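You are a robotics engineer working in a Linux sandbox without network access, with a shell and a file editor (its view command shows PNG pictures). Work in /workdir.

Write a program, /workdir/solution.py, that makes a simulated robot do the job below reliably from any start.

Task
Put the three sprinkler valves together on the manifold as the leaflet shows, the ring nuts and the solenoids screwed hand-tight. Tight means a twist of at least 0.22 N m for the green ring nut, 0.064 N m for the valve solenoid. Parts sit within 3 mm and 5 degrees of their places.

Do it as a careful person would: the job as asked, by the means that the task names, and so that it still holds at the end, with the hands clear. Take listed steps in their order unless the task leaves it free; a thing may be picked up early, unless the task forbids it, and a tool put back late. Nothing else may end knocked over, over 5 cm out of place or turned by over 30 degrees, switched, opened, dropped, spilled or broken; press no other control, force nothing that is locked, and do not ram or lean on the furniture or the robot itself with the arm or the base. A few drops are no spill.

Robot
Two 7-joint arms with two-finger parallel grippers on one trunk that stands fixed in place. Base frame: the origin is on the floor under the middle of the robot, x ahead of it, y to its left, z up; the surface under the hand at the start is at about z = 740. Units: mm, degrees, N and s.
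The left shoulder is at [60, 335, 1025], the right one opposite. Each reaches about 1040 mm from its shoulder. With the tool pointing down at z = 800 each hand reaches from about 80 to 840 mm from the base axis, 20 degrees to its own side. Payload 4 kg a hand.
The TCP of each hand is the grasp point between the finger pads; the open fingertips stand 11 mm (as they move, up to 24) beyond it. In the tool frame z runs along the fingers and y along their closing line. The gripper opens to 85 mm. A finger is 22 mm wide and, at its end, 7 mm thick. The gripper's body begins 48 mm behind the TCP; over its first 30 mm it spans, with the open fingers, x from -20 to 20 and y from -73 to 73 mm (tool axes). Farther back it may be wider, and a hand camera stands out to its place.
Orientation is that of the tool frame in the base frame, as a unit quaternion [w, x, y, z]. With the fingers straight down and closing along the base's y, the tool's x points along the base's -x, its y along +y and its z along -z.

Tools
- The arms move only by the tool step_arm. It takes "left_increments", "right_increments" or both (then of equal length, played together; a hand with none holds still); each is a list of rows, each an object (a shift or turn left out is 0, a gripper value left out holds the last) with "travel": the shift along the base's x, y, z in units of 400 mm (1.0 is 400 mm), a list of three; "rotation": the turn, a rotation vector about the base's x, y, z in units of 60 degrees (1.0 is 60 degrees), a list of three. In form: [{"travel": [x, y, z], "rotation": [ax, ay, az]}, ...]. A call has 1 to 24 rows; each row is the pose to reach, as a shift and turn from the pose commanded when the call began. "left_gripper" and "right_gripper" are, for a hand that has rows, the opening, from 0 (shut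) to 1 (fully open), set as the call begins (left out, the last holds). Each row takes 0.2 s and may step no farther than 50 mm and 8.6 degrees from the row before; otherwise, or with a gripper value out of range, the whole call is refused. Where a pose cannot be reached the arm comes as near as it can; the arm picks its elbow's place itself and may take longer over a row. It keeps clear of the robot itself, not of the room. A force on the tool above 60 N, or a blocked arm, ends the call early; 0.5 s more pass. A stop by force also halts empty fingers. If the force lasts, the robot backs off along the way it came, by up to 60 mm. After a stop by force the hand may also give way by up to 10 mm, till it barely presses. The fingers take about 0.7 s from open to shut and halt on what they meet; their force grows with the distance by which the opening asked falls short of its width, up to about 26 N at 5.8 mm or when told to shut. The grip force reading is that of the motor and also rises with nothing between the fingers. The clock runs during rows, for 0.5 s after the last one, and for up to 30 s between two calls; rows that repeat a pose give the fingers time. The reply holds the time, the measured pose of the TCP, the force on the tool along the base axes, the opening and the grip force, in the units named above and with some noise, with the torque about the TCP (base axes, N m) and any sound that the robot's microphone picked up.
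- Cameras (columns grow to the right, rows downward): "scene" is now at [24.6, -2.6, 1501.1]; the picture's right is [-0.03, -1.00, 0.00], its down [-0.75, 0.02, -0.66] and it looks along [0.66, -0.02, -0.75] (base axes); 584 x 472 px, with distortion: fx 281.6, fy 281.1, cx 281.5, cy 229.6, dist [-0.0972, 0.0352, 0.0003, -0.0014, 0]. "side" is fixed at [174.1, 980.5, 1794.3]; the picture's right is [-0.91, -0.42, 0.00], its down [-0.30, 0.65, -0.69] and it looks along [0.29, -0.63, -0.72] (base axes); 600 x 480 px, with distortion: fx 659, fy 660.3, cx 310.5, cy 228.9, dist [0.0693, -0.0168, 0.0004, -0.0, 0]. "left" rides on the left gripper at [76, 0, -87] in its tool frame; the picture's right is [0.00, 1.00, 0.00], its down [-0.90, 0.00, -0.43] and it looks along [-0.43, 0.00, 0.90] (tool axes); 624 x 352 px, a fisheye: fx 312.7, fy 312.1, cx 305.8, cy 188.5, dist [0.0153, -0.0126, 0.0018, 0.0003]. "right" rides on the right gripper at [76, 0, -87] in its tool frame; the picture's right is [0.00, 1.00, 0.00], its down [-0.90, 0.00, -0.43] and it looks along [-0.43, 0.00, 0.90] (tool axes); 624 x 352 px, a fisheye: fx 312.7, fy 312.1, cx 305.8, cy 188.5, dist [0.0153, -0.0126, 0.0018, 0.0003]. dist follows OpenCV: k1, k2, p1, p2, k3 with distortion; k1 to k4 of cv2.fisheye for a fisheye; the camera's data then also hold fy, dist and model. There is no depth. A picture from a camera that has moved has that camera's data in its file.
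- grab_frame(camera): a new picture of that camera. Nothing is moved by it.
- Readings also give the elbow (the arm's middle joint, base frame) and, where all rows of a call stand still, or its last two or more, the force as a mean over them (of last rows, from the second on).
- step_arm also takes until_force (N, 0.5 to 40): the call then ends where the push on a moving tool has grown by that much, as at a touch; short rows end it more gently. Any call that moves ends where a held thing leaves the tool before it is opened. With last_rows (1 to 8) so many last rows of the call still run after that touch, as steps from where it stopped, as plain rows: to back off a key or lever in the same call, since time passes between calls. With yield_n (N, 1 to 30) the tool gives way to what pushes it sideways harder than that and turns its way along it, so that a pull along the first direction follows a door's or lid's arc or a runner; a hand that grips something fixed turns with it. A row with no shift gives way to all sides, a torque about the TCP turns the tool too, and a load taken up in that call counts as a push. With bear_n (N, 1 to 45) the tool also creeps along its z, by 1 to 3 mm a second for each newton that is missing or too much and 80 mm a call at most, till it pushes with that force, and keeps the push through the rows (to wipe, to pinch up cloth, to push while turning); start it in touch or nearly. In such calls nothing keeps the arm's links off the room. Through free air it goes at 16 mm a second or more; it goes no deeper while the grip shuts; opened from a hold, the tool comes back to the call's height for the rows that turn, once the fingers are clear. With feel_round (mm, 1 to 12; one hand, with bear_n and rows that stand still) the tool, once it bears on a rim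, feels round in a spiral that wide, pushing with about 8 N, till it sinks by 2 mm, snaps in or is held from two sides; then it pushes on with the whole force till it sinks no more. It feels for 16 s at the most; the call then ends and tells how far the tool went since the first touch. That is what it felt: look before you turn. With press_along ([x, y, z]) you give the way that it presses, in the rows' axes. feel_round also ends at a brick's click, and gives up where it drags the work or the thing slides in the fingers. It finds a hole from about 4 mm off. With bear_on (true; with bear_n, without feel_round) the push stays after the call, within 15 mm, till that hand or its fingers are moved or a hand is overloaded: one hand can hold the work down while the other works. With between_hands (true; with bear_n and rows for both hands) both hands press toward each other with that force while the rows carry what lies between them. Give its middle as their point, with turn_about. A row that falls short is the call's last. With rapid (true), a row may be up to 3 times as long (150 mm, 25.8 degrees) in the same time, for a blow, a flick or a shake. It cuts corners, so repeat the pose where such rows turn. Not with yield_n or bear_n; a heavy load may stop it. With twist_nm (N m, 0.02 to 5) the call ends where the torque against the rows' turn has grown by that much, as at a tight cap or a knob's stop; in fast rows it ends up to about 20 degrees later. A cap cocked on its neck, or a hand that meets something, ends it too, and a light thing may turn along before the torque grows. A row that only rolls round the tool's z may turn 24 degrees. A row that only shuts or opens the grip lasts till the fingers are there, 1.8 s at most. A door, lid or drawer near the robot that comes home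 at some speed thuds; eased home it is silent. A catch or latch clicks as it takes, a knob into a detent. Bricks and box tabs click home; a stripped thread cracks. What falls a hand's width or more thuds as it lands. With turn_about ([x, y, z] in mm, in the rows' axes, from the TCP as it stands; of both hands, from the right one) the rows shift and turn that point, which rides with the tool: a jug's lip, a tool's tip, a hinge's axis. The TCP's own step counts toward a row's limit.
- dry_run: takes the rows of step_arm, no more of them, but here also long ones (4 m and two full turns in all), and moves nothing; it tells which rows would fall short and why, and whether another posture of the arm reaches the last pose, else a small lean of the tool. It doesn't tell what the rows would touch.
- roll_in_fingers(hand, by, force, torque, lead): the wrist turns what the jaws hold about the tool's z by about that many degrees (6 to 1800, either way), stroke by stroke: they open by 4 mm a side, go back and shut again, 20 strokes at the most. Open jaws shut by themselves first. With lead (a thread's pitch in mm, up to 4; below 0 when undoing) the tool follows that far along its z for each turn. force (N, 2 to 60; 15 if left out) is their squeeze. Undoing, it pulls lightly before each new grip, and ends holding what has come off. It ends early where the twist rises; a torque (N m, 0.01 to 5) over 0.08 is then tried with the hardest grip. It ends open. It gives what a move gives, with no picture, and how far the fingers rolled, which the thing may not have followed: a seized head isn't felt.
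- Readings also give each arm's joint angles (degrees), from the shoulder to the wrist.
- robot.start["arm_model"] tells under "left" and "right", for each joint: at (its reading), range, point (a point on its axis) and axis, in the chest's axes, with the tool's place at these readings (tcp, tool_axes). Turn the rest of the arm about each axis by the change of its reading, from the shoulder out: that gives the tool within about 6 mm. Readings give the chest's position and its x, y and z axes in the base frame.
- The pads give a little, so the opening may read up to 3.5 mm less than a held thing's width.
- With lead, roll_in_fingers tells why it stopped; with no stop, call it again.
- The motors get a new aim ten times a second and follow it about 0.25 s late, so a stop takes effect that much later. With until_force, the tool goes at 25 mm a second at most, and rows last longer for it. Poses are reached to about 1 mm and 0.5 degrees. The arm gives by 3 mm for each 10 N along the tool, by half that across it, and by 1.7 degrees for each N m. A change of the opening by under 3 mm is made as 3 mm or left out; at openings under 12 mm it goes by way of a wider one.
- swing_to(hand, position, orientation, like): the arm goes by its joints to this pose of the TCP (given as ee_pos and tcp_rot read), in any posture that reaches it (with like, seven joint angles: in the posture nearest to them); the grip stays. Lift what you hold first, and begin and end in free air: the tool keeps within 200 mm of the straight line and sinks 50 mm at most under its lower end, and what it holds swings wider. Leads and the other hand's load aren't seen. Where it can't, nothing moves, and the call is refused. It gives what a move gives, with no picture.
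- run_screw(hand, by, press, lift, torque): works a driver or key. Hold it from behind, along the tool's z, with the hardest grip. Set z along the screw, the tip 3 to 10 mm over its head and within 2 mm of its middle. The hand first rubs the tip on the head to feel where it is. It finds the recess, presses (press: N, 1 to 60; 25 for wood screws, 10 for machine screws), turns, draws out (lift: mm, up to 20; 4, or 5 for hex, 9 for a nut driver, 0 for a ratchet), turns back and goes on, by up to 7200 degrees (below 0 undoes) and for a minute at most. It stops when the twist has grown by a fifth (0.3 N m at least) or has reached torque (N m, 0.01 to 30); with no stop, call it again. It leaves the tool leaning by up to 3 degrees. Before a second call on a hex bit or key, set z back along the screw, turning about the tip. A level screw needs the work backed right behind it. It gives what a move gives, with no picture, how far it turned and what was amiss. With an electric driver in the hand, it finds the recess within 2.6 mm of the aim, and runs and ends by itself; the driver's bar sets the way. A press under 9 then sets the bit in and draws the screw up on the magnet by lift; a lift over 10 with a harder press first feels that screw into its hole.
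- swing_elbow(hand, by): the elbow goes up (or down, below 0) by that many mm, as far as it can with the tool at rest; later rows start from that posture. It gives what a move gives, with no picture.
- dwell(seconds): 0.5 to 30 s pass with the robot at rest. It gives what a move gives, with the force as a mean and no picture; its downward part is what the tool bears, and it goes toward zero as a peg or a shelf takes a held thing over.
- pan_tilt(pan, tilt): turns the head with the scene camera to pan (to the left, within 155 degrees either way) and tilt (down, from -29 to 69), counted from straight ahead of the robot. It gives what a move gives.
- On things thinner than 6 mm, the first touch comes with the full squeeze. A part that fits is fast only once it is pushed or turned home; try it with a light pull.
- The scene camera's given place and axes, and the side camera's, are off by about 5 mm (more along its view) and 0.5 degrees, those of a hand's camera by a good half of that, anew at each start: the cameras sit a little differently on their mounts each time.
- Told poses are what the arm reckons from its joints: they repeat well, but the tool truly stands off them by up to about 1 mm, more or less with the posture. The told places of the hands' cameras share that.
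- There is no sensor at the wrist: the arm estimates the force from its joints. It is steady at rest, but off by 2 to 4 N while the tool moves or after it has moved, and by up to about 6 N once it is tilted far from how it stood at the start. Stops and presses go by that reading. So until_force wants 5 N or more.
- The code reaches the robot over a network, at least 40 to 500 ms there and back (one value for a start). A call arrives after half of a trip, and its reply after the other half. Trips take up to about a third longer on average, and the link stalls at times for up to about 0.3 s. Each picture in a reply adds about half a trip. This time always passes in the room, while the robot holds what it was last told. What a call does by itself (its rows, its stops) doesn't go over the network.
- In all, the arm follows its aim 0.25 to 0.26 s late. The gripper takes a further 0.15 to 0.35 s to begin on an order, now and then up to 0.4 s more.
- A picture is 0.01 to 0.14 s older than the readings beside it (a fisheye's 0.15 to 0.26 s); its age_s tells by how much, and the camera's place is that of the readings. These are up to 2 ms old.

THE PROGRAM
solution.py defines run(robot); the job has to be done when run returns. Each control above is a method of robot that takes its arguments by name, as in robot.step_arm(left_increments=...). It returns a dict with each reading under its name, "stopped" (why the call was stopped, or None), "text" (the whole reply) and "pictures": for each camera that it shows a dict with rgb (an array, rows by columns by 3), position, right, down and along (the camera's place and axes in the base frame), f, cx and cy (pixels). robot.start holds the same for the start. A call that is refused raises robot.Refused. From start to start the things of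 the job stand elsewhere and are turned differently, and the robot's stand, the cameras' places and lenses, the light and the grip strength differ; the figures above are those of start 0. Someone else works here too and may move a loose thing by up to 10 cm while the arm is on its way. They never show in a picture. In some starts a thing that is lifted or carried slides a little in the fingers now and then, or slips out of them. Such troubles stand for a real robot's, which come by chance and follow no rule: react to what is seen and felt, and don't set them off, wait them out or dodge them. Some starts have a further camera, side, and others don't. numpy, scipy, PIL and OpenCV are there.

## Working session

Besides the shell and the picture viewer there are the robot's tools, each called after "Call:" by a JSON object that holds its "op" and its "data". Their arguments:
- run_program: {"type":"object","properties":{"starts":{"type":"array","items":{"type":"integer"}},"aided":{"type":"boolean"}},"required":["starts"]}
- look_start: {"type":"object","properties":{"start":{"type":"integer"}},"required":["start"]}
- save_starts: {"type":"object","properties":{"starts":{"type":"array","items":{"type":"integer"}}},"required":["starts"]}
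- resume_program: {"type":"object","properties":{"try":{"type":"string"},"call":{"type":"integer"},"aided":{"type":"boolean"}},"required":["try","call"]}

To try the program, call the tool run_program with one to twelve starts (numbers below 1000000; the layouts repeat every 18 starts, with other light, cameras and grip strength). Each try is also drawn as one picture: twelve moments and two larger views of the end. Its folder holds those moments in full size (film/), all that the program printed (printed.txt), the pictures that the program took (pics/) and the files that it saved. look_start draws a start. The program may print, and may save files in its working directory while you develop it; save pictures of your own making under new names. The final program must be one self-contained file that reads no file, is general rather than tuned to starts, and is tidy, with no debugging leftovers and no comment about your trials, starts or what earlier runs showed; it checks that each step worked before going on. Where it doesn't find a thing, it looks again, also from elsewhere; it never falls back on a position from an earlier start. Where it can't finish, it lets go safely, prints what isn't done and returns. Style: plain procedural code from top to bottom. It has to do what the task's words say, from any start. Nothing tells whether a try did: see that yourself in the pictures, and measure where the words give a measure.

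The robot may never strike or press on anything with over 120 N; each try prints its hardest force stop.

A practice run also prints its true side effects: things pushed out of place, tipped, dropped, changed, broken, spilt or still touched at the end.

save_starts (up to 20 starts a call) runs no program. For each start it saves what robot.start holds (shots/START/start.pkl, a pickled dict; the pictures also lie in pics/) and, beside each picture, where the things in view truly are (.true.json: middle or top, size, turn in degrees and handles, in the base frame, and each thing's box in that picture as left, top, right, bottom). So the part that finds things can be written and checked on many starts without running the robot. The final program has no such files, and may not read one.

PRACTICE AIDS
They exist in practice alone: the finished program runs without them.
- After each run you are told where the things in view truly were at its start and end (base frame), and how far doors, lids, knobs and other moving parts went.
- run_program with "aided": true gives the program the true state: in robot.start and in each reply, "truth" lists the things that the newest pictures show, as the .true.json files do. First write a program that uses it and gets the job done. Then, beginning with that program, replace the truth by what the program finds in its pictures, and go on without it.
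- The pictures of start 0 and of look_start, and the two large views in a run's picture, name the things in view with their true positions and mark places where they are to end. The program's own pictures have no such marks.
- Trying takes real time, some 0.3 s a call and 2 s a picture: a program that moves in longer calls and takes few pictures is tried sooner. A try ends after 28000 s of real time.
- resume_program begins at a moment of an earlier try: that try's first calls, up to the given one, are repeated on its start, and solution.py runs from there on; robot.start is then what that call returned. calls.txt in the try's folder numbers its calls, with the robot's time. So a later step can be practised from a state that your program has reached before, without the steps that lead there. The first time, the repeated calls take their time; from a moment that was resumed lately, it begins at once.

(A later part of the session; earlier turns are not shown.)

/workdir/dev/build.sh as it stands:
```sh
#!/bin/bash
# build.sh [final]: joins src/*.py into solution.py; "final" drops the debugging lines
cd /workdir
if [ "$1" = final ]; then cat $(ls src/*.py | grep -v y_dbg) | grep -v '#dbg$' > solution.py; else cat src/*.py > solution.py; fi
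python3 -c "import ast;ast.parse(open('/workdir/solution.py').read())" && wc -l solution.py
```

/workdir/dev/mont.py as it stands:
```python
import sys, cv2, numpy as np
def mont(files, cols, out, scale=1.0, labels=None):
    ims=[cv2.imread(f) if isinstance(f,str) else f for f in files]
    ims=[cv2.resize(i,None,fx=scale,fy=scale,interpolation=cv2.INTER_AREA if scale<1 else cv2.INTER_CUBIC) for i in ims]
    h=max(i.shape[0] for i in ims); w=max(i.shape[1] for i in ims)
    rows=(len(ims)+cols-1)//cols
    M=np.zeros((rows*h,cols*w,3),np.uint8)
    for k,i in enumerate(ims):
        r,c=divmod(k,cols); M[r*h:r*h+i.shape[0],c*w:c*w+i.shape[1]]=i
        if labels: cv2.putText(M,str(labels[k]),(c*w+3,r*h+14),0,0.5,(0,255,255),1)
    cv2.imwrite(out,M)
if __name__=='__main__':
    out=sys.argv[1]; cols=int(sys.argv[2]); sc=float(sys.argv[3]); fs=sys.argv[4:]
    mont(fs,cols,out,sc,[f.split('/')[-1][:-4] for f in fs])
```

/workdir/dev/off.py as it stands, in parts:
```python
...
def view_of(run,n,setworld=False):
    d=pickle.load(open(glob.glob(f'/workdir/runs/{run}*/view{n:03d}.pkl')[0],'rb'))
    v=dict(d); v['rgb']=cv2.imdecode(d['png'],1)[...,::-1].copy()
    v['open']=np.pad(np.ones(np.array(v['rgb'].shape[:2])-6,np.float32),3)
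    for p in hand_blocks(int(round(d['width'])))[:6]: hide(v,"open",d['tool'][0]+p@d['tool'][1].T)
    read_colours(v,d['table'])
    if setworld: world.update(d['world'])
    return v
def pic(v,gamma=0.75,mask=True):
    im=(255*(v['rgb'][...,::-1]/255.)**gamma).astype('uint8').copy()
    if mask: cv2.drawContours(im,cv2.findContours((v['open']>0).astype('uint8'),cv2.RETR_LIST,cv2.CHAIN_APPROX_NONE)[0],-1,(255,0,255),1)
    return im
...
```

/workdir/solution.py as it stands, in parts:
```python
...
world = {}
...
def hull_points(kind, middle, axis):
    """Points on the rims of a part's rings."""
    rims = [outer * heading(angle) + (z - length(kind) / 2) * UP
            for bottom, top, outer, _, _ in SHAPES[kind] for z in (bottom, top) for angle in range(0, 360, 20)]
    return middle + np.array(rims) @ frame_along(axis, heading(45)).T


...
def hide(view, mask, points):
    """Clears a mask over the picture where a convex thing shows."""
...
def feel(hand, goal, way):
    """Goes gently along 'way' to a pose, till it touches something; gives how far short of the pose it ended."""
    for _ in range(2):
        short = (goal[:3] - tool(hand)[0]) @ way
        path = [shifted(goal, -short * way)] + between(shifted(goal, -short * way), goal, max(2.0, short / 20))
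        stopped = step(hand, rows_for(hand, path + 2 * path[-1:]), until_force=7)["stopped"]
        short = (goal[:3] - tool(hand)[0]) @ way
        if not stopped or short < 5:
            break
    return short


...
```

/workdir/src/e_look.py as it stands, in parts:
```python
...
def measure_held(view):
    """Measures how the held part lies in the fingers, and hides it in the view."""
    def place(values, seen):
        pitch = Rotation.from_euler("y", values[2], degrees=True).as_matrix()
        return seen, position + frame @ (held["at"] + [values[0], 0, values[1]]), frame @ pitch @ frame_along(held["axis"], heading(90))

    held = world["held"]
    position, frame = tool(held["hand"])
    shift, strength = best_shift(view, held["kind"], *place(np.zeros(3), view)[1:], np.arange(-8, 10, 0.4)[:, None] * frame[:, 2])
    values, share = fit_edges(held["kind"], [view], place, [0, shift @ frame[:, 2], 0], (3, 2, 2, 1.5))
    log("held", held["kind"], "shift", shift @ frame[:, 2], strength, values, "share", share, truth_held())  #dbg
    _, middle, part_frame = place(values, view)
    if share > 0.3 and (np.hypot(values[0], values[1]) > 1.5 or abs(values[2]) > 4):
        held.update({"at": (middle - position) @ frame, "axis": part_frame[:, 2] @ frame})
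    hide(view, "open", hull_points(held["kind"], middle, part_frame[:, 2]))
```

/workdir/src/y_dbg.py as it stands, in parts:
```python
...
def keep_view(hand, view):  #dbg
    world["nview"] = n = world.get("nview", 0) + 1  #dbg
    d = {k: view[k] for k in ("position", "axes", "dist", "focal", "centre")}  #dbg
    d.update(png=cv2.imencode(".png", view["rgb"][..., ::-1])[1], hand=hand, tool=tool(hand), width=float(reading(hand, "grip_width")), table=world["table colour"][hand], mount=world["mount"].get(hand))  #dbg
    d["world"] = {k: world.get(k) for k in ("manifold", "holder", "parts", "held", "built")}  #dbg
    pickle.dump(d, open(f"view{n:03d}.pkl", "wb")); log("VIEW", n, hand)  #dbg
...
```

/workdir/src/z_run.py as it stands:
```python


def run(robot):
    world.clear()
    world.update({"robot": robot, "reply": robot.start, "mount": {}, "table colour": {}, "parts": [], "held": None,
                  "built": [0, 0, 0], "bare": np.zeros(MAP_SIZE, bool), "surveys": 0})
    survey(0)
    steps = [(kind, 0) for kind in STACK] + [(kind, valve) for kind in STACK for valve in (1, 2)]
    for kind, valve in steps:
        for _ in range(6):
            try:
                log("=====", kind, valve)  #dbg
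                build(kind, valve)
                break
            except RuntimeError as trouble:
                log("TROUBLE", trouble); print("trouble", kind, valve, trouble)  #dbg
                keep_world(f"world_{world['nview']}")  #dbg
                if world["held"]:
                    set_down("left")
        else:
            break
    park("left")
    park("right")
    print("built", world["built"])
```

```bash
cd /workdir; ls runs/015_start3 | head -30; grep -v '^[0-9]* step' runs/015_start3/log.txt | cut -c1-220 | head -120
```

```text
calls.txt
film
film.png
log.txt
pics
printed.txt
solution.py
view001.pkl
view002.pkl
view003.pkl
view004.pkl
view005.pkl
view006.pkl
view007.pkl
view008.pkl
view009.pkl
view010.pkl
view011.pkl
view012.pkl
view013.pkl
view014.pkl
view015.pkl
view016.pkl
view017.pkl
view018.pkl
view019.pkl
view020.pkl
view021.pkl
view022.pkl
view023.pkl
0 elbow right [ 248.  -489.9 1365.9] 1430.18
9 VIEW 1 right
14 VIEW 2 right
24 VIEW 3 left
29 VIEW 4 left
34 VIEW 5 left
38 VIEW 6 left
38 fixture manifold {at: [454. 154.   0.], yaw: 260, fit: 0.78} {at: [454. 152.   0.], yaw: 261.00, fit: 0.87}
38 fixture holder {at: [268. 100.   0.], yaw: 90, fit: 0.83} {at: [268.  98.   0.], yaw: 90.00, fit: 0.97}
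38   part bonnet [ 519.1 -131.2  756.5] 0 1.00 like 0.80 free 1.00 range 435
38   part bonnet [ 321.1 -213.   756.5] 0 1.00 like 0.88 free 1.00 range 410
38   part bonnet [ 321.5 -324.2  756.5] 0 1.00 like 0.81 free 1.00 range 430
38   part bonnet [796.5 564.9 756.5] 0 1.00 like 0.72 free 0.91 range 452
38   part diaphragm [546.2 524.4 753. ] 0 1.00 like 0.89 free 1.00 range 439
38   part diaphragm [372.  474.3 753. ] 0 1.00 like 0.88 free 1.00 range 407
38   part diaphragm [577.4 389.3 753. ] 0 1.00 like 0.82 free 1.00 range 423
38   part nut [ 557.4 -248.2  749. ] 0 1.00 like 0.66 free 1.00 range 441
38   part nut [ 426.8 -139.   749. ] 0 1.00 like 0.72 free 0.98 range 401
38   part nut [ 299.9 -126.4  749. ] 0 1.00 like 0.53 free 1.00 range 429
38   part solenoid [ 202.8 -130.9  754. ] 90 0.00 like 0.40 free 0.92 range 468
38   part solenoid [317.5 336.7 754. ] 75 0.00 like 0.54 free 1.00 range 452
38   part solenoid [222.9 307.9 754. ] 120 0.00 like 0.47 free 1.00 range 502
38   part spring [357.2 394.1 749. ] 0 1.00 like 1.30 free 0.97 range 513
38   part spring [512.8 429.8 749. ] 0 1.00 like 0.96 free 1.00 range 526
38   part spring [600.3 226.1 749. ] 0 1.00 like 1.14 free 1.00 range 499
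38 ===== diaphragm 0
49 VIEW 7 left
53 VIEW 8 left
58 VIEW 9 left
66 VIEW 10 left
70 VIEW 11 left
70 holder [264.1 100.9  90.1   0.2   0.   -1.8   0.5  -0.1   0.2] 1.00
75 VIEW 12 left
75 manifold {at: [450. 152.   0.], yaw: 262.50, fit: 0.86}
75 on valve 0 valve [461.9 247.3 795.4] [-0.52  1.15  0.  ] share 0.65
75 on valve 1 valve [449.5 152.9 795.4] [-0.52  0.9   0.  ] share 0.70
75 on valve 2 valve [437.2  58.7 795.4] [-0.41  0.88  0.  ] share 0.60
75 CHOICE diaphragm [372.  474.3 753. ] left [372.  474.3 780.5 225.    0. ] True
84 VIEW 13 left
84 measured diaphragm [370.  471.8 753. ] coarse [0.41 0.55 0.  ] 0.00 share 0.79 like 1.04 TRUTH d=[-0.01  1.17  0.  ] tilt 0
100 VIEW 14 left
100 held diaphragm shift 0.00 0.33 [-0.  0. -0.] share 0.35 TRUTH in tool d=[ 0.09 -0.01  0.2 ] tilt 0
100 on valve 0 valve [462.1 246.7 795.4] [ 0.25 -0.49  0.  ] share 0.67
107 lowered [462.1 246.7 800. ] short 0.00 lateral [-0.24 -0.03]
113 VIEW 15 left
113 on valve 0 diaphragm [461.1 246.3 800. ] [-1.03 -0.41  0.  ] share 0.56
113 ===== spring 0
113 CHOICE spring [511.2 429.  749. ] left [511.2 429.  772.4 210.    0. ] True
118 VIEW 16 left
118 measured spring [510.2 429.9 749. ] coarse [-1.47 -0.15  0.  ] 0.00 share 0.53 like 0.77 TRUTH d=[0.77 0.13 0.  ] tilt 0
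133 VIEW 17 left
133 held spring shift -1.20 0.30 [-8.63 11.35  0.86] share 0.60 TRUTH in tool d=[ 0.62 -0.7   0.  ] tilt 0
133 on valve 0 diaphragm [461.6 246.7 800. ] [-0.53 -0.02  0.  ] share 0.77
142 lowered [461.6 246.7 808. ] short 2.77 lateral [ 0.57 -0.21]
146 VIEW 18 left
146 held spring shift 0.80 0.31 [ 1.77 -1.27  0.8 ] share 0.61 TRUTH in tool d=[  9.33  -0.4  -11.15] tilt 1
146 on valve 0 diaphragm [462.2 246.6 800. ] [ 0.63 -0.09  0.  ] share 0.76
154 lowered [462.2 246.6 808. ] short 3.83 lateral [0.05 0.28]
158 VIEW 19 left
158 held spring shift 0.00 0.30 [ 0.  0. -0.] share 0.56 TRUTH in tool d=[ 7.85 -0.05 -9.78] tilt 2
158 on valve 0 diaphragm [462.2 246.5 800. ] [-0.02 -0.08  0.  ] share 0.71
167 lowered [463.3 246.5 808. ] short 3.63 lateral [ 0.47 -0.04]
171 VIEW 20 left
171 held spring shift -0.40 0.30 [ 0.82 -1.38  0.38] share 0.64 TRUTH in tool d=[  7.15  -0.79 -10.07] tilt 3
171 on valve 0 diaphragm [462.2 246.7 800. ] [0.05 0.12 0.  ] share 0.70
179 lowered [461.1 246.7 808. ] short 4.74 lateral [0.66 0.14]
183 VIEW 21 left
183 held spring shift 0.00 0.30 [-0. -0.  0.] share 0.58 TRUTH in tool d=[ 6.6  -0.55 -9.49] tilt 4
183 on valve 0 diaphragm [462.7 246.4 800. ] [ 0.47 -0.22  0.  ] share 0.66
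191 lowered [462.7 247.5 808. ] short 4.84 lateral [-0.51 -0.35]
196 VIEW 22 left
196 held spring shift 0.40 0.30 [-4.02  5.19 -3.62] share 0.63 TRUTH in tool d=[ 6.3  -0.75 -9.38] tilt 4
196 on valve 0 diaphragm [462.7 246.  800. ] [ 0.04 -0.47  0.  ] share 0.71
203 lowered [462.7 244.9 808. ] short -0.58 lateral [0.45 0.12]
209 VIEW 23 left
209 on valve 0 spring [465.1 246.2 808. ] [2.4  0.24 0.  ] share 0.44
209 ===== bonnet 0
209 CHOICE bonnet [ 519.1 -131.2  756.5] left [ 519.1 -131.2  775.8  150.     0. ] True
217 VIEW 24 left
217 measured bonnet [ 518.8 -132.5  756.5] coarse [-0.05  0.72  0.  ] 0.00 share 0.76 like 0.83 TRUTH d=[ 1.17  0.49 -0.5 ] tilt 0
236 VIEW 25 left
236 held bonnet shift 0.00 0.26 [ 0.  0. -0.] share 0.46 TRUTH in tool d=[ 0.95 -0.78 -0.3 ] tilt 1
236 on valve 0 valve [461.9 246.8 795.4] [-0.88  0.78  0.  ] share 0.51
242 lowered [461.9 246.8 816.5] short 19.30 lateral [ 0.64 -0.06]
246 VIEW 26 left
246 held bonnet shift -1.20 0.26 [-0.56  0.29  1.19] share 0.51 TRUTH in tool d=[ 1.56  0.11 -0.5 ] tilt 13
246 on valve 0 valve [462.2 246.7 795.4] [ 0.36 -0.11  0.  ] share 0.54
254 lowered [462.2 246.7 816.5] short 17.30 lateral [-0.42  0.05]
257 VIEW 27 left
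257 held bonnet shift -1.20 0.25 [-0.74  0.31  1.37] share 0.43 TRUTH in tool d=[ 0.8 -0.5 -0.4] tilt 12
257 on valve 0 valve [460.5 243.9 795.4] [-1.72 -2.76  0.  ] share 0.38
265 lowered [461.6 243.9 816.5] short 17.10 lateral [ 0.2  -0.59]
269 VIEW 28 left
269 held bonnet shift -1.20 0.26 [-0.51  0.23  1.43] share 0.55 TRUTH in tool d=[ 1.34 -0.4  -0.4 ] tilt 12
269 on valve 0 valve [459.5 248.6 795.4] [-0.95  4.71  0.  ] share 0.28
273 VIEW 29 left
273 manifold {at: [446.2 153.7   0. ], yaw: -97.46, fit: 0.84}
273 on valve 0 valve [456.9 247.3 795.4] [-1.63 -0.59  0.  ] share 0.52
273 on valve 1 valve [450.2 149.6 795.4] [ 4.08 -4.05  0.  ] share 0.43
273 on valve 2 valve [435.3  58.2 795.4] [ 1.45 -1.27  0.  ] share 0.64
278 VIEW 30 left
278 held bonnet shift -1.20 0.26 [-0.44  0.03  1.14] share 0.58 TRUTH in tool d=[ 0.78 -0.1  -0.9 ] tilt 12
278 on valve 0 valve [457.8 246.6 795.4] [ 0.94 -0.52  0.  ] share 0.51
285 lowered [457.8 247.7 816.5] short 17.90 lateral [-0.49  0.17]
289 VIEW 31 left
289 held bonnet shift -1.20 0.25 [-0.4   0.02  0.69] share 0.47 TRUTH in tool d=[ 1.18 -0.21 -0.5 ] tilt 12
289 on valve 0 valve [455.3 246.9 795.4] [-2.5   0.28  0.  ] share 0.56
296 lowered [455.3 245.8 816.5] short 19.60 lateral [ 0.21 -0.31]
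298 TROUBLE the bonnet does not go into its place
310 ===== bonnet 0
310 CHOICE bonnet [464.  400.  756.5] left [464.  400.  775.8 210.    0. ] True
313 VIEW 32 left
313 measured bonnet [464.7 399.9 756.5] coarse [-0.65 -0.12  0.  ] 0.00 share 0.68 like 0.88 TRUTH d=[ 0.26  1.11 -0.5 ] tilt 0
328 VIEW 33 left
328 held bonnet shift 0.00 0.25 [0. 0. 0.] share 0.37 TRUTH in tool d=[ 1.29 -0.22 -0.1 ] tilt 0
328 on valve 0 valve [455.5 247.  795.4] [0.19 0.06 0.  ] share 0.54
335 lowered [455.5 247.  816.5] short 19.70 lateral [-0.71 -0.28]
339 VIEW 34 left
339 held bonnet shift -2.00 0.26 [-0.62 -0.54 -0.35] share 0.49 TRUTH in tool d=[ 0.29 -0.25 -0.8 ] tilt 11
339 on valve 0 valve [457.6 249.  795.4] [2.12 2.01 0.  ] share 0.40
```

```bash
cd /workdir; sed -n '/===== spring 0/,/===== bonnet 0/p' runs/015_start3/log.txt | cut -c1-200 | head -40; cat > /tmp/t1.py <<'EOF'
exec(open('/workdir/dev/off.py').read())
ims=[]
for n in (14,15,17,18,23,25):
    v=view_of('015_start3',n); ims.append(pic(v))
mont(ims,2,'dev/m1.png',1.2)
EOF
python3 /tmp/t1.py
```

```text
113 ===== spring 0
113 CHOICE spring [511.2 429.  749. ] left [511.2 429.  772.4 210.    0. ] True
118 step left 17 {left_gripper: 0.42} [ 511.9  428.4  834.1 -149.7    0.1] w 36.40 F [-0.7  0.4  0.1]  
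118 VIEW 16 left
118 measured spring [510.2 429.9 749. ] coarse [-1.47 -0.15  0.  ] 0.00 share 0.53 like 0.77 TRUTH d=[0.77 0.13 0.  ] tilt 0
120 step left 4 {} [ 509.6  430.2  817.4 -150.1   -0.1] w 36.40 F [ 0.  -0.1 -0.1]  
125 step left 23 {until_force: 7} [ 510.7  429.7  772.8 -150.1   -0.1] w 36.40 F [ 0.2  1.4 -0.1]  
126 step left 4 {left_gripper: 0.00} [ 510.7  429.7  773.  -150.1   -0.1] w 17.80 F [0.3 1.2 0.2]  
128 step left 6 {} [ 510.1  429.7  802.1 -150.1   -0.1] w 17.80 F [ 0.  -0.7 -2.4]  
133 step left 20 {} [ 422.8  247.3  868.  -179.8    0.1] w 17.80 F [ 0.2 -0.1 -1.1]  
133 VIEW 17 left
133 held spring shift -1.20 0.30 [-8.63 11.35  0.86] share 0.60 TRUTH in tool d=[ 0.62 -0.7   0.  ] tilt 0
133 on valve 0 diaphragm [461.6 246.7 800. ] [-0.53 -0.02  0.  ] share 0.77
135 step left 7 {} [ 470.3  245.9  869.9 -179.8    0.7] w 17.80 F [-0.8  0.4 -0.4]  
137 step left 5 {} [ 471.3  246.8  861.4 -180.3    0.7] w 17.80 F [-0.8  0.7  0.6]  
140 step left 14 {until_force: 7} [ 470.6  246.8  845.9 -179.8    0.7] w 17.80 F [0.4 0.6 1. ] stopped in row 13 (left hand): the force on the tool changed by as much as was asked; the commanded pose 
142 step left 6 {until_force: 7} [ 471.6  246.5  846.  -179.8    0.7] w 17.80 F [0.8 0.  0.7] stopped in row 5 (left hand): the force on the tool changed by as much as was asked; the commanded pose no
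142 lowered [461.6 246.7 808. ] short 2.77 lateral [ 0.57 -0.21]
143 step left 7 {} [ 471.3  246.6  870.  -179.8    0.6] w 17.80 F [-1.2  0.2 -0.5]  
146 step left 9 {} [ 431.   247.6  879.2 -180.3    0.8] w 17.80 F [ 0.8  0.4 -2.1]  
146 VIEW 18 left
146 held spring shift 0.80 0.31 [ 1.77 -1.27  0.8 ] share 0.61 TRUTH in tool d=[  9.33  -0.4  -11.15] tilt 1
146 on valve 0 diaphragm [462.2 246.6 800. ] [ 0.63 -0.09  0.  ] share 0.76
148 step left 6 {} [ 470.4  245.7  868.3 -179.8    1.1] w 17.80 F [-1.1  0.  -0.1]  
150 step left 5 {} [ 470.3  246.4  860.4 -180.3    1.8] w 17.80 F [-0.3 -0.8  0.5]  
152 step left 14 {until_force: 7} [ 470.2  247.   845.6 -179.8    1.8] w 17.80 F [-0.4  0.1  0.3] stopped in row 12 (left hand): the force on the tool changed by as much as was asked; the commanded po
154 step left 7 {until_force: 7} [ 470.4  246.9  845.7 -179.8    1.1] w 17.80 F [-0.4 -0.1  0.1] stopped in row 5 (left hand): the force on the tool changed by as much as was asked; the commanded pose
154 lowered [462.2 246.6 808. ] short 3.83 lateral [0.05 0.28]
156 step left 6 {} [ 470.8  246.2  869.3 -180.1    1.7] w 17.80 F [ 0.5  0.  -0.9]  
158 step left 9 {} [ 430.1  246.9  877.3 -180.1    1.7] w 17.80 F [ 0.2 -0.2  0.2]  
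158 VIEW 19 left
158 held spring shift 0.00 0.30 [ 0.  0. -0.] share 0.56 TRUTH in tool d=[ 7.85 -0.05 -9.78] tilt 2
158 on valve 0 diaphragm [462.2 246.5 800. ] [-0.02 -0.08  0.  ] share 0.71
160 step left 6 {} [ 471.2  246.4  869.  -180.1    1.3] w 17.80 F [-0.5  0.6 -0.2]  
162 step left 6 {} [ 471.6  246.3  860.3 -180.1    1.8] w 17.80 F [-0.2  0.4  0.6]  
165 step left 14 {until_force: 7} [ 471.7  246.7  845.6 -179.7    1.3] w 17.80 F [-0.4 -0.8 -1.5] stopped in row 13 (left hand): the force on the tool changed by as much as was asked; the commanded po
167 step left 7 {until_force: 7} [ 471.9  246.5  845.5 -180.1    1.8] w 17.80 F [ 0.5 -0.9 -1. ] stopped in row 5 (left hand): the force on the tool changed by as much as was asked; the commanded pose
167 lowered [463.3 246.5 808. ] short 3.63 lateral [ 0.47 -0.04]
168 step left 6 {} [ 470.4  246.7  868.5 -179.7    1.3] w 17.80 F [-0.7 -0.5 -2. ]  
171 step left 9 {} [ 430.7  246.4  878.  -180.1    1.5] w 17.80 F [ 0.5 -1.2 -0.6]  
```

View /workdir/dev/m1.png

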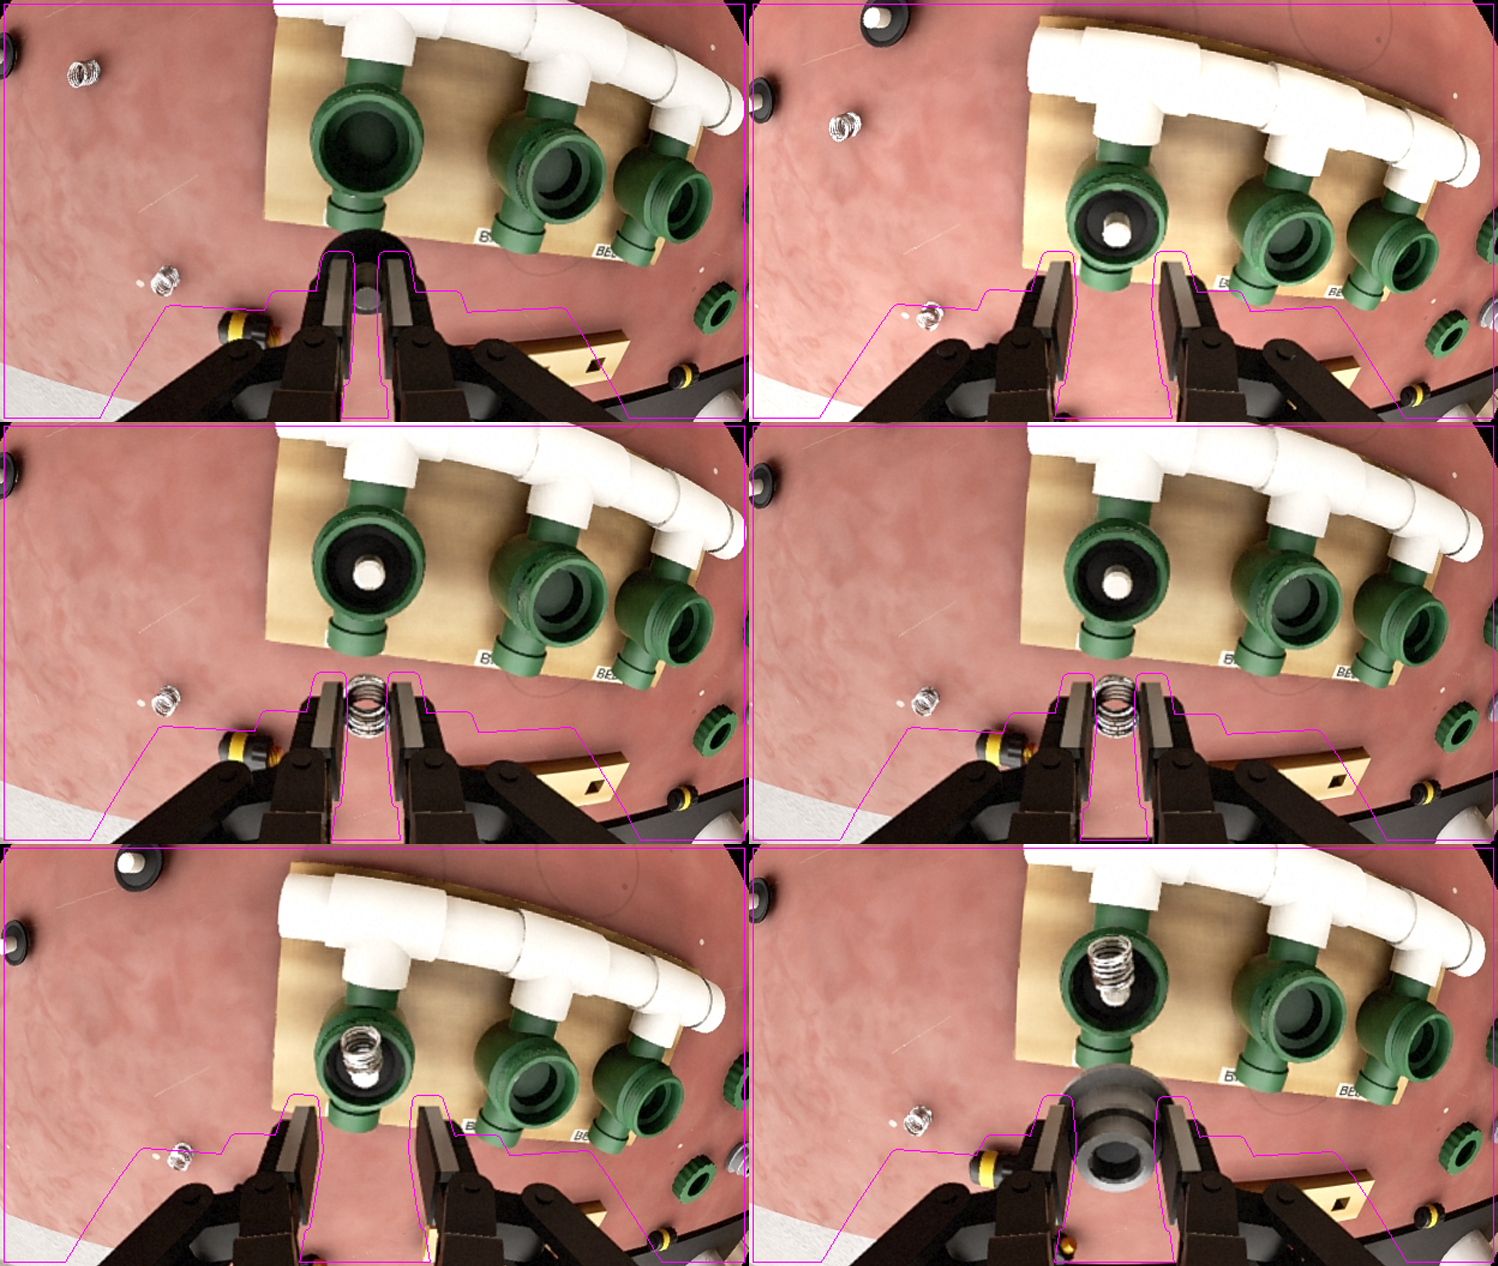

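```bash
cd /workdir; ls runs/015_start3/pics | wc -l; ls runs/015_start3/view* | wc -l; head -c 900 runs/015_start3/calls.txt; echo; stat -c '%y %n' runs/015_start3/solution.py runs/015_start3/view001.pkl runs/015_start3/log.txt runs/015_start3/film.png solution.py; python3 - <<'EOF'
s=open('/workdir/src/e_look.py').read()
s=s.replace('''    if share > 0.3 and (np.hypot(values[0], values[1]) > 1.5 or abs(values[2]) > 4):
        held.update({"at": (middle - position) @ frame, "axis": part_frame[:, 2] @ frame})
    hide(view, "open", hull_points(held["kind"], middle, part_frame[:, 2]))''','''    hide(view, "open", hull_points(held["kind"], position + frame @ held["at"], frame @ held["axis"]))''')
open('/workdir/src/e_look.py','w').write(s)
s=open('/workdir/src/z_run.py').read().replace("range(6)","range(2)")
open('/workdir/src/z_run.py','w').write(s)
s=open('/workdir/src/y_dbg.py').read().replace('''    d["world"] =''','''    d["truth"] = world.get("truth")  #dbg
    d["world"] =''')
open('/workdir/src/y_dbg.py','w').write(s)
EOF
dev/build.sh
```

```text
140
66
1 2.2 s swing_elbow
2 2.3 s dry_run
3 7.3 s step_arm
4 7.3 s dry_run
5 9.3 s step_arm
6 9.4 s grab_frame
7 9.6 s dry_run
8 14.0 s step_arm
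9 14.0 s grab_frame
10 14.2 s dry_run
11 17.8 s step_arm
12 17.9 s dry_run
13 22.9 s step_arm
14 22.9 s dry_run
15 24.5 s step_arm
16 24.6 s grab_frame
17 24.8 s dry_run
18 28.8 s step_arm
19 28.8 s grab_frame
20 29.0 s dry_run
21 34.0 s step_arm
22 34.1 s grab_frame
23 34.3 s dry_run
24 38.4 s step_arm
25 38.5 s grab_frame
26 41.1 s dry_run
27 46.1 s step_arm
28 46.2 s dry_run
29 48.7 s step_arm
30 48.8 s grab_frame
31 49.0 s dry_run
32 53.4 s step_arm
33 53.5 s grab_frame
34 53.7 s dry_run
35 57.9 s step_arm
36 57.9 s grab_frame
37 58.1 s dry_run
38 63.1 s step_arm
39 63.2 s dry_run
40 65.8 s step_arm
41 65.8 s grab_frame
42 66.0 s dry_run
43 70.0 s step_arm
44 70.1 s grab_frame
45 70.7 s dry_run
46 75.3 s step_arm
47 75.3 s grab_frame
48 76.5 s dry
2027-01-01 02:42:46.222006717 +0000 runs/015_start3/solution.py
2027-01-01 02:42:53.767536683 +0000 runs/015_start3/view001.pkl
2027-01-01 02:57:17.158033646 +0000 runs/015_start3/log.txt
1970-01-01 00:00:00.000000000 +0000 runs/015_start3/film.png
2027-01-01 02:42:24.750006053 +0000 solution.py
1317 solution.py
```

Call:
{"op": "run_program", "data": {"starts": [3,1], "aided": true}}

```text
start 3: the program ran to its end; ended at 186 s after 106 calls; force stops 0; side effects: none; picture: runs/016_start3/film.png
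truly, at the start (base frame, mm): sprinkler manifold middle [465.0, 151.0, 773.0], turned -98.0 degrees; valve diaphragm middle [544.0, 523.0, 753.0], turned -91.0 degrees; valve spring middle [599.0, 224.0, 749.0], turned 53.0 degrees; valve bonnet middle [322.0, -214.0, 756.0], turned 89.0 degrees; valve diaphragm middle [370.0, 473.0, 753.0], turned -98.0 degrees; valve spring middle [355.0, 395.0, 749.0], turned 178.0 degrees; valve bonnet middle [323.0, -325.0, 756.0], turned 84.0 degrees; valve diaphragm middle [576.0, 388.0, 753.0], turned -55.0 degrees; valve spring middle [511.0, 430.0, 749.0], turned 14.0 degrees; valve bonnet middle [520.0, -132.0, 756.0], turned -95.0 degrees; green ring nut middle [428.0, -139.0, 749.0], turned -58.0 degrees; valve solenoid middle [218.0, 304.0, 754.0], turned 34.0 degrees; green ring nut middle [302.0, -127.0, 749.0], turned -57.0 degrees; valve solenoid middle [205.0, -131.0, 754.0], turned 176.0 degrees; green ring nut middle [559.0, -247.0, 749.0], turned 146.0 degrees; valve solenoid middle [315.0, 333.0, 754.0], turned -6.0 degrees
truly, at the end (base frame, mm): sprinkler manifold middle [465.0, 151.0, 773.0], turned -98.0 degrees; valve diaphragm middle [544.0, 523.0, 753.0], turned -91.0 degrees; valve spring middle [599.0, 224.0, 749.0], turned 53.0 degrees; valve bonnet middle [322.0, -214.0, 756.0], turned 89.0 degrees; valve diaphragm middle [463.0, 247.0, 800.0], turned -143.0 degrees; valve spring middle [355.0, 395.0, 749.0], turned 178.0 degrees; valve bonnet middle [323.0, -325.0, 756.0], turned 84.0 degrees; valve diaphragm middle [576.0, 388.0, 753.0], turned -55.0 degrees; valve spring middle [463.0, 247.0, 808.0], turned -16.0 degrees; valve bonnet middle [611.0, -148.0, 756.0], turned -99.0 degrees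; green ring nut middle [428.0, -139.0, 749.0], turned -58.0 degrees; valve solenoid middle [218.0, 304.0, 754.0], turned 34.0 degrees; green ring nut middle [302.0, -127.0, 749.0], turned -57.0 degrees; valve solenoid middle [205.0, -131.0, 754.0], turned 176.0 degrees; green ring nut middle [559.0, -247.0, 749.0], turned 146.0 degrees; valve solenoid middle [315.0, 333.0, 754.0], turned -6.0 degrees
trouble bonnet 0 the fingers missed the bonnet
trouble bonnet 0 the bonnet is not where it was seen
built [2, 0, 0]

start 1: the program ran to its end; ended at 413 s after 168 calls; force stops 0; side effects: none; picture: runs/016_start1/film.png
truly, at the start (base frame, mm): sprinkler manifold middle [480.0, 200.0, 773.0], turned -90.0 degrees; valve diaphragm middle [422.0, 447.0, 753.0], turned 149.0 degrees; valve spring middle [621.0, 433.0, 749.0], turned -94.0 degrees; valve bonnet middle [708.0, -20.0, 756.0], turned 65.0 degrees; valve diaphragm middle [633.0, 188.0, 753.0], turned -148.0 degrees; valve spring middle [615.0, 270.0, 749.0], turned -152.0 degrees; valve bonnet middle [328.0, -157.0, 756.0], turned -97.0 degrees; valve diaphragm middle [631.0, 338.0, 753.0], turned 20.0 degrees; valve spring middle [350.0, 586.0, 749.0], turned 122.0 degrees; valve bonnet middle [354.0, -59.0, 756.0], turned 142.0 degrees; green ring nut middle [468.0, -222.0, 749.0], turned -71.0 degrees; valve solenoid middle [329.0, 327.0, 754.0], turned -51.0 degrees; green ring nut middle [444.0, -76.0, 749.0], turned -171.0 degrees; valve solenoid middle [268.0, 276.0, 754.0], turned 148.0 degrees; green ring nut middle [546.0, -129.0, 749.0], turned -90.0 degrees; valve solenoid middle [347.0, 94.0, 754.0], turned 85.0 degrees
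truly, at the end (base frame, mm): sprinkler manifold middle [468.0, 200.0, 773.0], turned -96.0 degrees; valve diaphragm middle [463.0, 296.0, 800.0], turned 114.0 degrees; valve spring middle [462.0, 296.0, 808.0], turned -107.0 degrees; valve bonnet middle [708.0, -20.0, 756.0], turned 65.0 degrees; valve diaphragm middle [633.0, 188.0, 753.0], turned -148.0 degrees; valve spring middle [615.0, 270.0, 749.0], turned -152.0 degrees; valve bonnet middle [328.0, -157.0, 756.0], turned -97.0 degrees; valve diaphragm middle [631.0, 338.0, 753.0], turned 20.0 degrees; valve spring middle [350.0, 586.0, 749.0], turned 122.0 degrees; valve bonnet middle [463.0, 296.0, 816.0], turned -175.0 degrees; green ring nut middle [463.0, 296.0, 805.0], turned 96.0 degrees; valve solenoid middle [335.0, 449.0, 754.0], turned 32.0 degrees; green ring nut middle [444.0, -76.0, 749.0], turned -171.0 degrees; valve solenoid middle [268.0, 276.0, 754.0], turned 148.0 degrees; green ring nut middle [546.0, -129.0, 749.0], turned -90.0 degrees; valve solenoid middle [343.0, 95.0, 754.0], turned 84.0 degrees
trouble solenoid 0 no way to stand the solenoid in the holder
trouble solenoid 0 no way to stand the solenoid in the holder
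built [4, 0, 0]
```

```bash
cd /workdir; sed -n '/===== spring 0/,$p' runs/016_start3/log.txt | grep -v '  part' | cut -c1-170 | tail -32; echo; sed -n '/===== diaph/,$p' runs/016_start1/log.txt | grep -v '^[0-9]* step\|VIEW\|  part' | cut -c1-200
```

```text
134 held spring shift 0.00 0.27 [-0.  0.  0.] share 0.44 TRUTH in tool d=[ 1.54 -0.2  -0.41] tilt 0
134 on valve 0 diaphragm [462.6 246.6 800. ] [ 0.37 -0.08  0.  ] share 0.77
136 step left 6 {} [ 462.2  246.6  858.3 -179.8    0.2] w 17.80 F [-0.9 -0.2 -1. ]  
137 step left 5 {} [ 463.1  246.4  849.9 -180.3    0.2] w 17.80 F [-1.   0.2 -0.1]  
141 step left 14 {until_force: 7} [ 462.3  246.6  831.4 -180.    -0.1] w 17.80 F [-0.4  0.   4.3]  
141 lowered [462.6 246.6 808. ] short -0.20 lateral [-0.33  0.04]
143 step left 4 {left_gripper: 0.31} [ 462.1  246.6  831.4 -180.    -0.1] w 25.50 F [ 0.6 -0.5 -0.8]  
145 step left 6 {} [ 462.2  246.7  859.1 -180.    -0.1] w 25.50 F [-0.3 -0.9 -0.9]  
147 step left 7 {left_gripper: 0.42} [ 462.6  246.9  876.  -180.    -0.1] w 35.70 F [-0.5  1.4 -0.3]  
147 VIEW 18 left
147 on valve 0 spring [462.7 247.  808. ] [0.14 0.45 0.  ] share 0.70
147 ===== bonnet 0
147 CHOICE bonnet [ 519.1 -130.9  756.5] left [ 519.1 -130.9  775.8  150.     0. ] True
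153 step left 22 {left_gripper: 0.64} [ 529.5  -74.5  876.3 -206.     0.1] w 53.50 F [-0.7  0.4  0.2]  
155 step left 8 {left_gripper: 0.64} [ 518.8 -130.9  837.2 -210.     0.1] w 53.50 F [-0.8  0.1 -0.7]  
155 VIEW 19 left
155 measured bonnet [ 519.3 -131.9  756.5] coarse [-0.61  0.47  0.  ] 0.00 share 0.74 like 0.83 TRUTH d=[ 0.73 -0.08 -0.5 ] tilt 0
157 step left 4 {} [ 519.2 -132.4  821.4 -210.    -0.3] w 53.50 F [-0.7  0.4 -0.7]  
162 step left 23 {until_force: 7} [ 519.4 -131.4  775.7 -210.    -0.3] w 53.50 F [-0.2  0.6  1.3]  
164 step left 4 {left_gripper: 0.00} [ 519.4 -131.7  775.8 -210.     0.2] w 0.00 F [-0.4  0.7  1.2]  
166 step left 4 {left_gripper: 0.64} [ 519.4 -131.8  775.8 -210.     0.2] w 53.90 F [-0.5  0.5  1.5]  
166 TROUBLE the fingers missed the bonnet
166 ===== bonnet 0
166 CHOICE bonnet [ 519.3 -131.9  756.5] left [ 519.3 -131.9  775.8  150.     0. ] True
169 step left 9 {left_gripper: 0.64} [ 519.1 -131.1  837.9 -210.     0.1] w 53.90 F [-0.8 -0.4 -1.2]  
169 VIEW 20 left
173 step left 15 {left_gripper: 1.00} [ 501.  -112.9 1009.6 -225.4  -10. ] w 85.00 F [-0.4 -0.7 -0.9]  
173 VIEW 21 left
173 TROUBLE the bonnet is not where it was seen
178 step left 22 {left_gripper: 1.00} [ 530.6  218.9 1039.4 -193.6   -6.1] w 85.00 F [-0.9 -0.7 -1.1]  
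184 step left 22 {left_gripper: 1.00} [ 352.8  458.7 1040.2 -157.4   -0.9] w 85.00 F [ 0.7 -1.1  0.4]  
186 step left 9 {left_gripper: 1.00} [ 300.   479.7 1039.8 -149.    -0.3] w 85.00 F [ 0.  -0.4 -1. ]  

40 ===== diaphragm 0
73 holder [315.8 199.2  90.3  -0.8   0.3  -1.1   0.3  -0.2   0.6] 1.00
79 manifold {at: [466. 198.   0.], yaw: 270.50, fit: 0.72}
79 on valve 0 valve [464.4 294.5 795.4] [-0.74  1.46  0.  ] share 0.62
79 on valve 1 valve [469.2 200.6 795.4] [3.23 2.57 0.  ] share 0.41
79 on valve 2 valve [466.4 104.1 795.4] [-0.47  1.1   0.  ] share 0.59
79 CHOICE diaphragm [424.  447.6 753. ] left [424.  447.6 780.5 210.    0. ] True
89 measured diaphragm [423.1 446.5 753. ] coarse [-0.97 -0.51  0.  ] 0.00 share 0.84 like 1.03 TRUTH d=[-1.05  0.47  0.  ] tilt 0
104 held diaphragm shift -2.40 0.27 [ 1.6  -3.86  2.35] share 0.40 TRUTH in tool d=[-1.04  0.1   0.2 ] tilt 0
104 on valve 0 valve [465.4 294.3 795.4] [0.99 0.06 0.  ] share 0.72
112 lowered [465.4 294.3 800. ] short -0.00 lateral [-0.19  0.16]
118 on valve 0 diaphragm [465.7 293.4 800. ] [ 0.26 -0.91  0.  ] share 0.63
118 ===== spring 0
118 CHOICE spring [623.1 432.1 749. ] left [623.1 432.1 772.4 195.    0. ] True
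124 measured spring [620.5 432.4 749. ] coarse [0.39 0.08 0.  ] 0.00 share 0.52 like 0.90 TRUTH d=[0.5  0.64 0.  ] tilt 0
141 held spring shift -0.40 0.28 [-7.17 10.44  0.59] share 0.47 TRUTH in tool d=[ 0.07  0.11 -0.5 ] tilt 0
141 on valve 0 diaphragm [465.6 293.7 800. ] [ 0.22 -0.66  0.  ] share 0.66
148 lowered [465.6 293.7 808. ] short -0.30 lateral [ 0.08 -0.08]
155 on valve 0 spring [465.8 292.7 808. ] [ 0.21 -0.97  0.  ] share 0.70
155 ===== bonnet 0
155 CHOICE bonnet [355.3 -60.2 756.5] left [355.3 -60.2 775.8 135.    0. ] True
163 measured bonnet [353.8 -59.8 756.5] coarse [0.02 0.81 0.  ] 0.00 share 0.72 like 0.62 TRUTH d=[ 0.18  0.83 -0.5 ] tilt 0
183 held bonnet shift -1.20 0.23 [-0.12 -0.83  0.46] share 0.35 TRUTH in tool d=[-1.05 -0.34  0.1 ] tilt 0
183 on valve 0 valve [465.4 293.9 795.4] [-0.2  0.2  0. ] share 0.63
191 lowered [465.4 293.9 816.5] short 0.10 lateral [0.13 0.12]
197 on valve 0 bonnet [465.3 293.1 816.5] [-0.16 -0.74  0.  ] share 0.68
197 ===== nut 0
197 CHOICE nut [ 468.  -223.7  749. ] left [ 468.  -223.7  763.7  135.     0. ] True
208 measured nut [ 467.7 -222.4  749. ] coarse [-0.19  0.48  0.  ] 0.00 share 0.57 like 0.60 TRUTH d=[0.31 0.4  0.  ] tilt 0
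230 held nut shift -0.80 0.20 [-1.97  1.87 -0.45] share 0.30 TRUTH in tool d=[ 0.12  0.07 -0.1 ] tilt 0
230 on valve 0 bonnet [465.5 293.1 816.5] [ 0.07 -0.8   0.  ] share 0.71
238 lowered [465.5 293.1 812. ] short 0.90 lateral [0.33 0.71]
303 rolled 940.00 [462.6 296.3 821.  -40.2  -0.2] [-32.5  47.2 -59.  111.1  51.9  53.5 167.1] None fingers rolled: 940.0 | strokes: 6
324 rolled 941.00 [ 462.8  295.9  821.3 -226.9    0.3] [ -4.9  32.3 -13.7 112.   12.7  37.1  30. ] the twist at the wrist rose to the torque asked for fingers rolled: 1.0 | strokes: 2
328 on valve 0 nut [463.1 295.2 805. ] [-2.38  2.14  0.  ] share 0.47
341 tighten nut -3.39 -0.47 stopped in row 6 (left hand): the torque grew by the amount asked; the commanded pose is now the measured one
346 TIGHT True
350 manifold {at: [454.5 200.1   0. ], yaw: -96.92, fit: 0.73}
350 on valve 0 bonnet [462.2 295.5 816.5] [-3.73  1.14  0.  ] share 0.72
350 on valve 1 valve [458.  198.1 795.4] [ 3.48 -2.03  0.  ] share 0.49
350 on valve 2 valve [447.4 106.  795.4] [4.34 0.23 0.  ] share 0.43
350 ===== solenoid 0
350 CHOICE solenoid [331.6 329.2 754. ] left [ 340.5  334.3  768.5 -150.    25. ] True
358 measured solenoid [329.6 325.8 754. ] coarse [-0.69  0.08  0.  ] 37.31 share 0.59 like 0.60 TRUTH d=[-0.62  1.17  0.  ] tilt 90
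369 holder ways 0 ()
369 TROUBLE no way to stand the solenoid in the holder
380 ===== solenoid 0
380 CHOICE solenoid [336. 432. 754.] left [ 341.1  440.9  768.5 -120.    25. ] True
383 measured solenoid [336.7 431.5 754. ] coarse [-0.01 -0.12  0.  ] 61.04 share 0.55 like 0.68 TRUTH d=[-0.68  1.47  0.  ] tilt 90
394 holder ways 0 ()
394 TROUBLE no way to stand the solenoid in the holder
```

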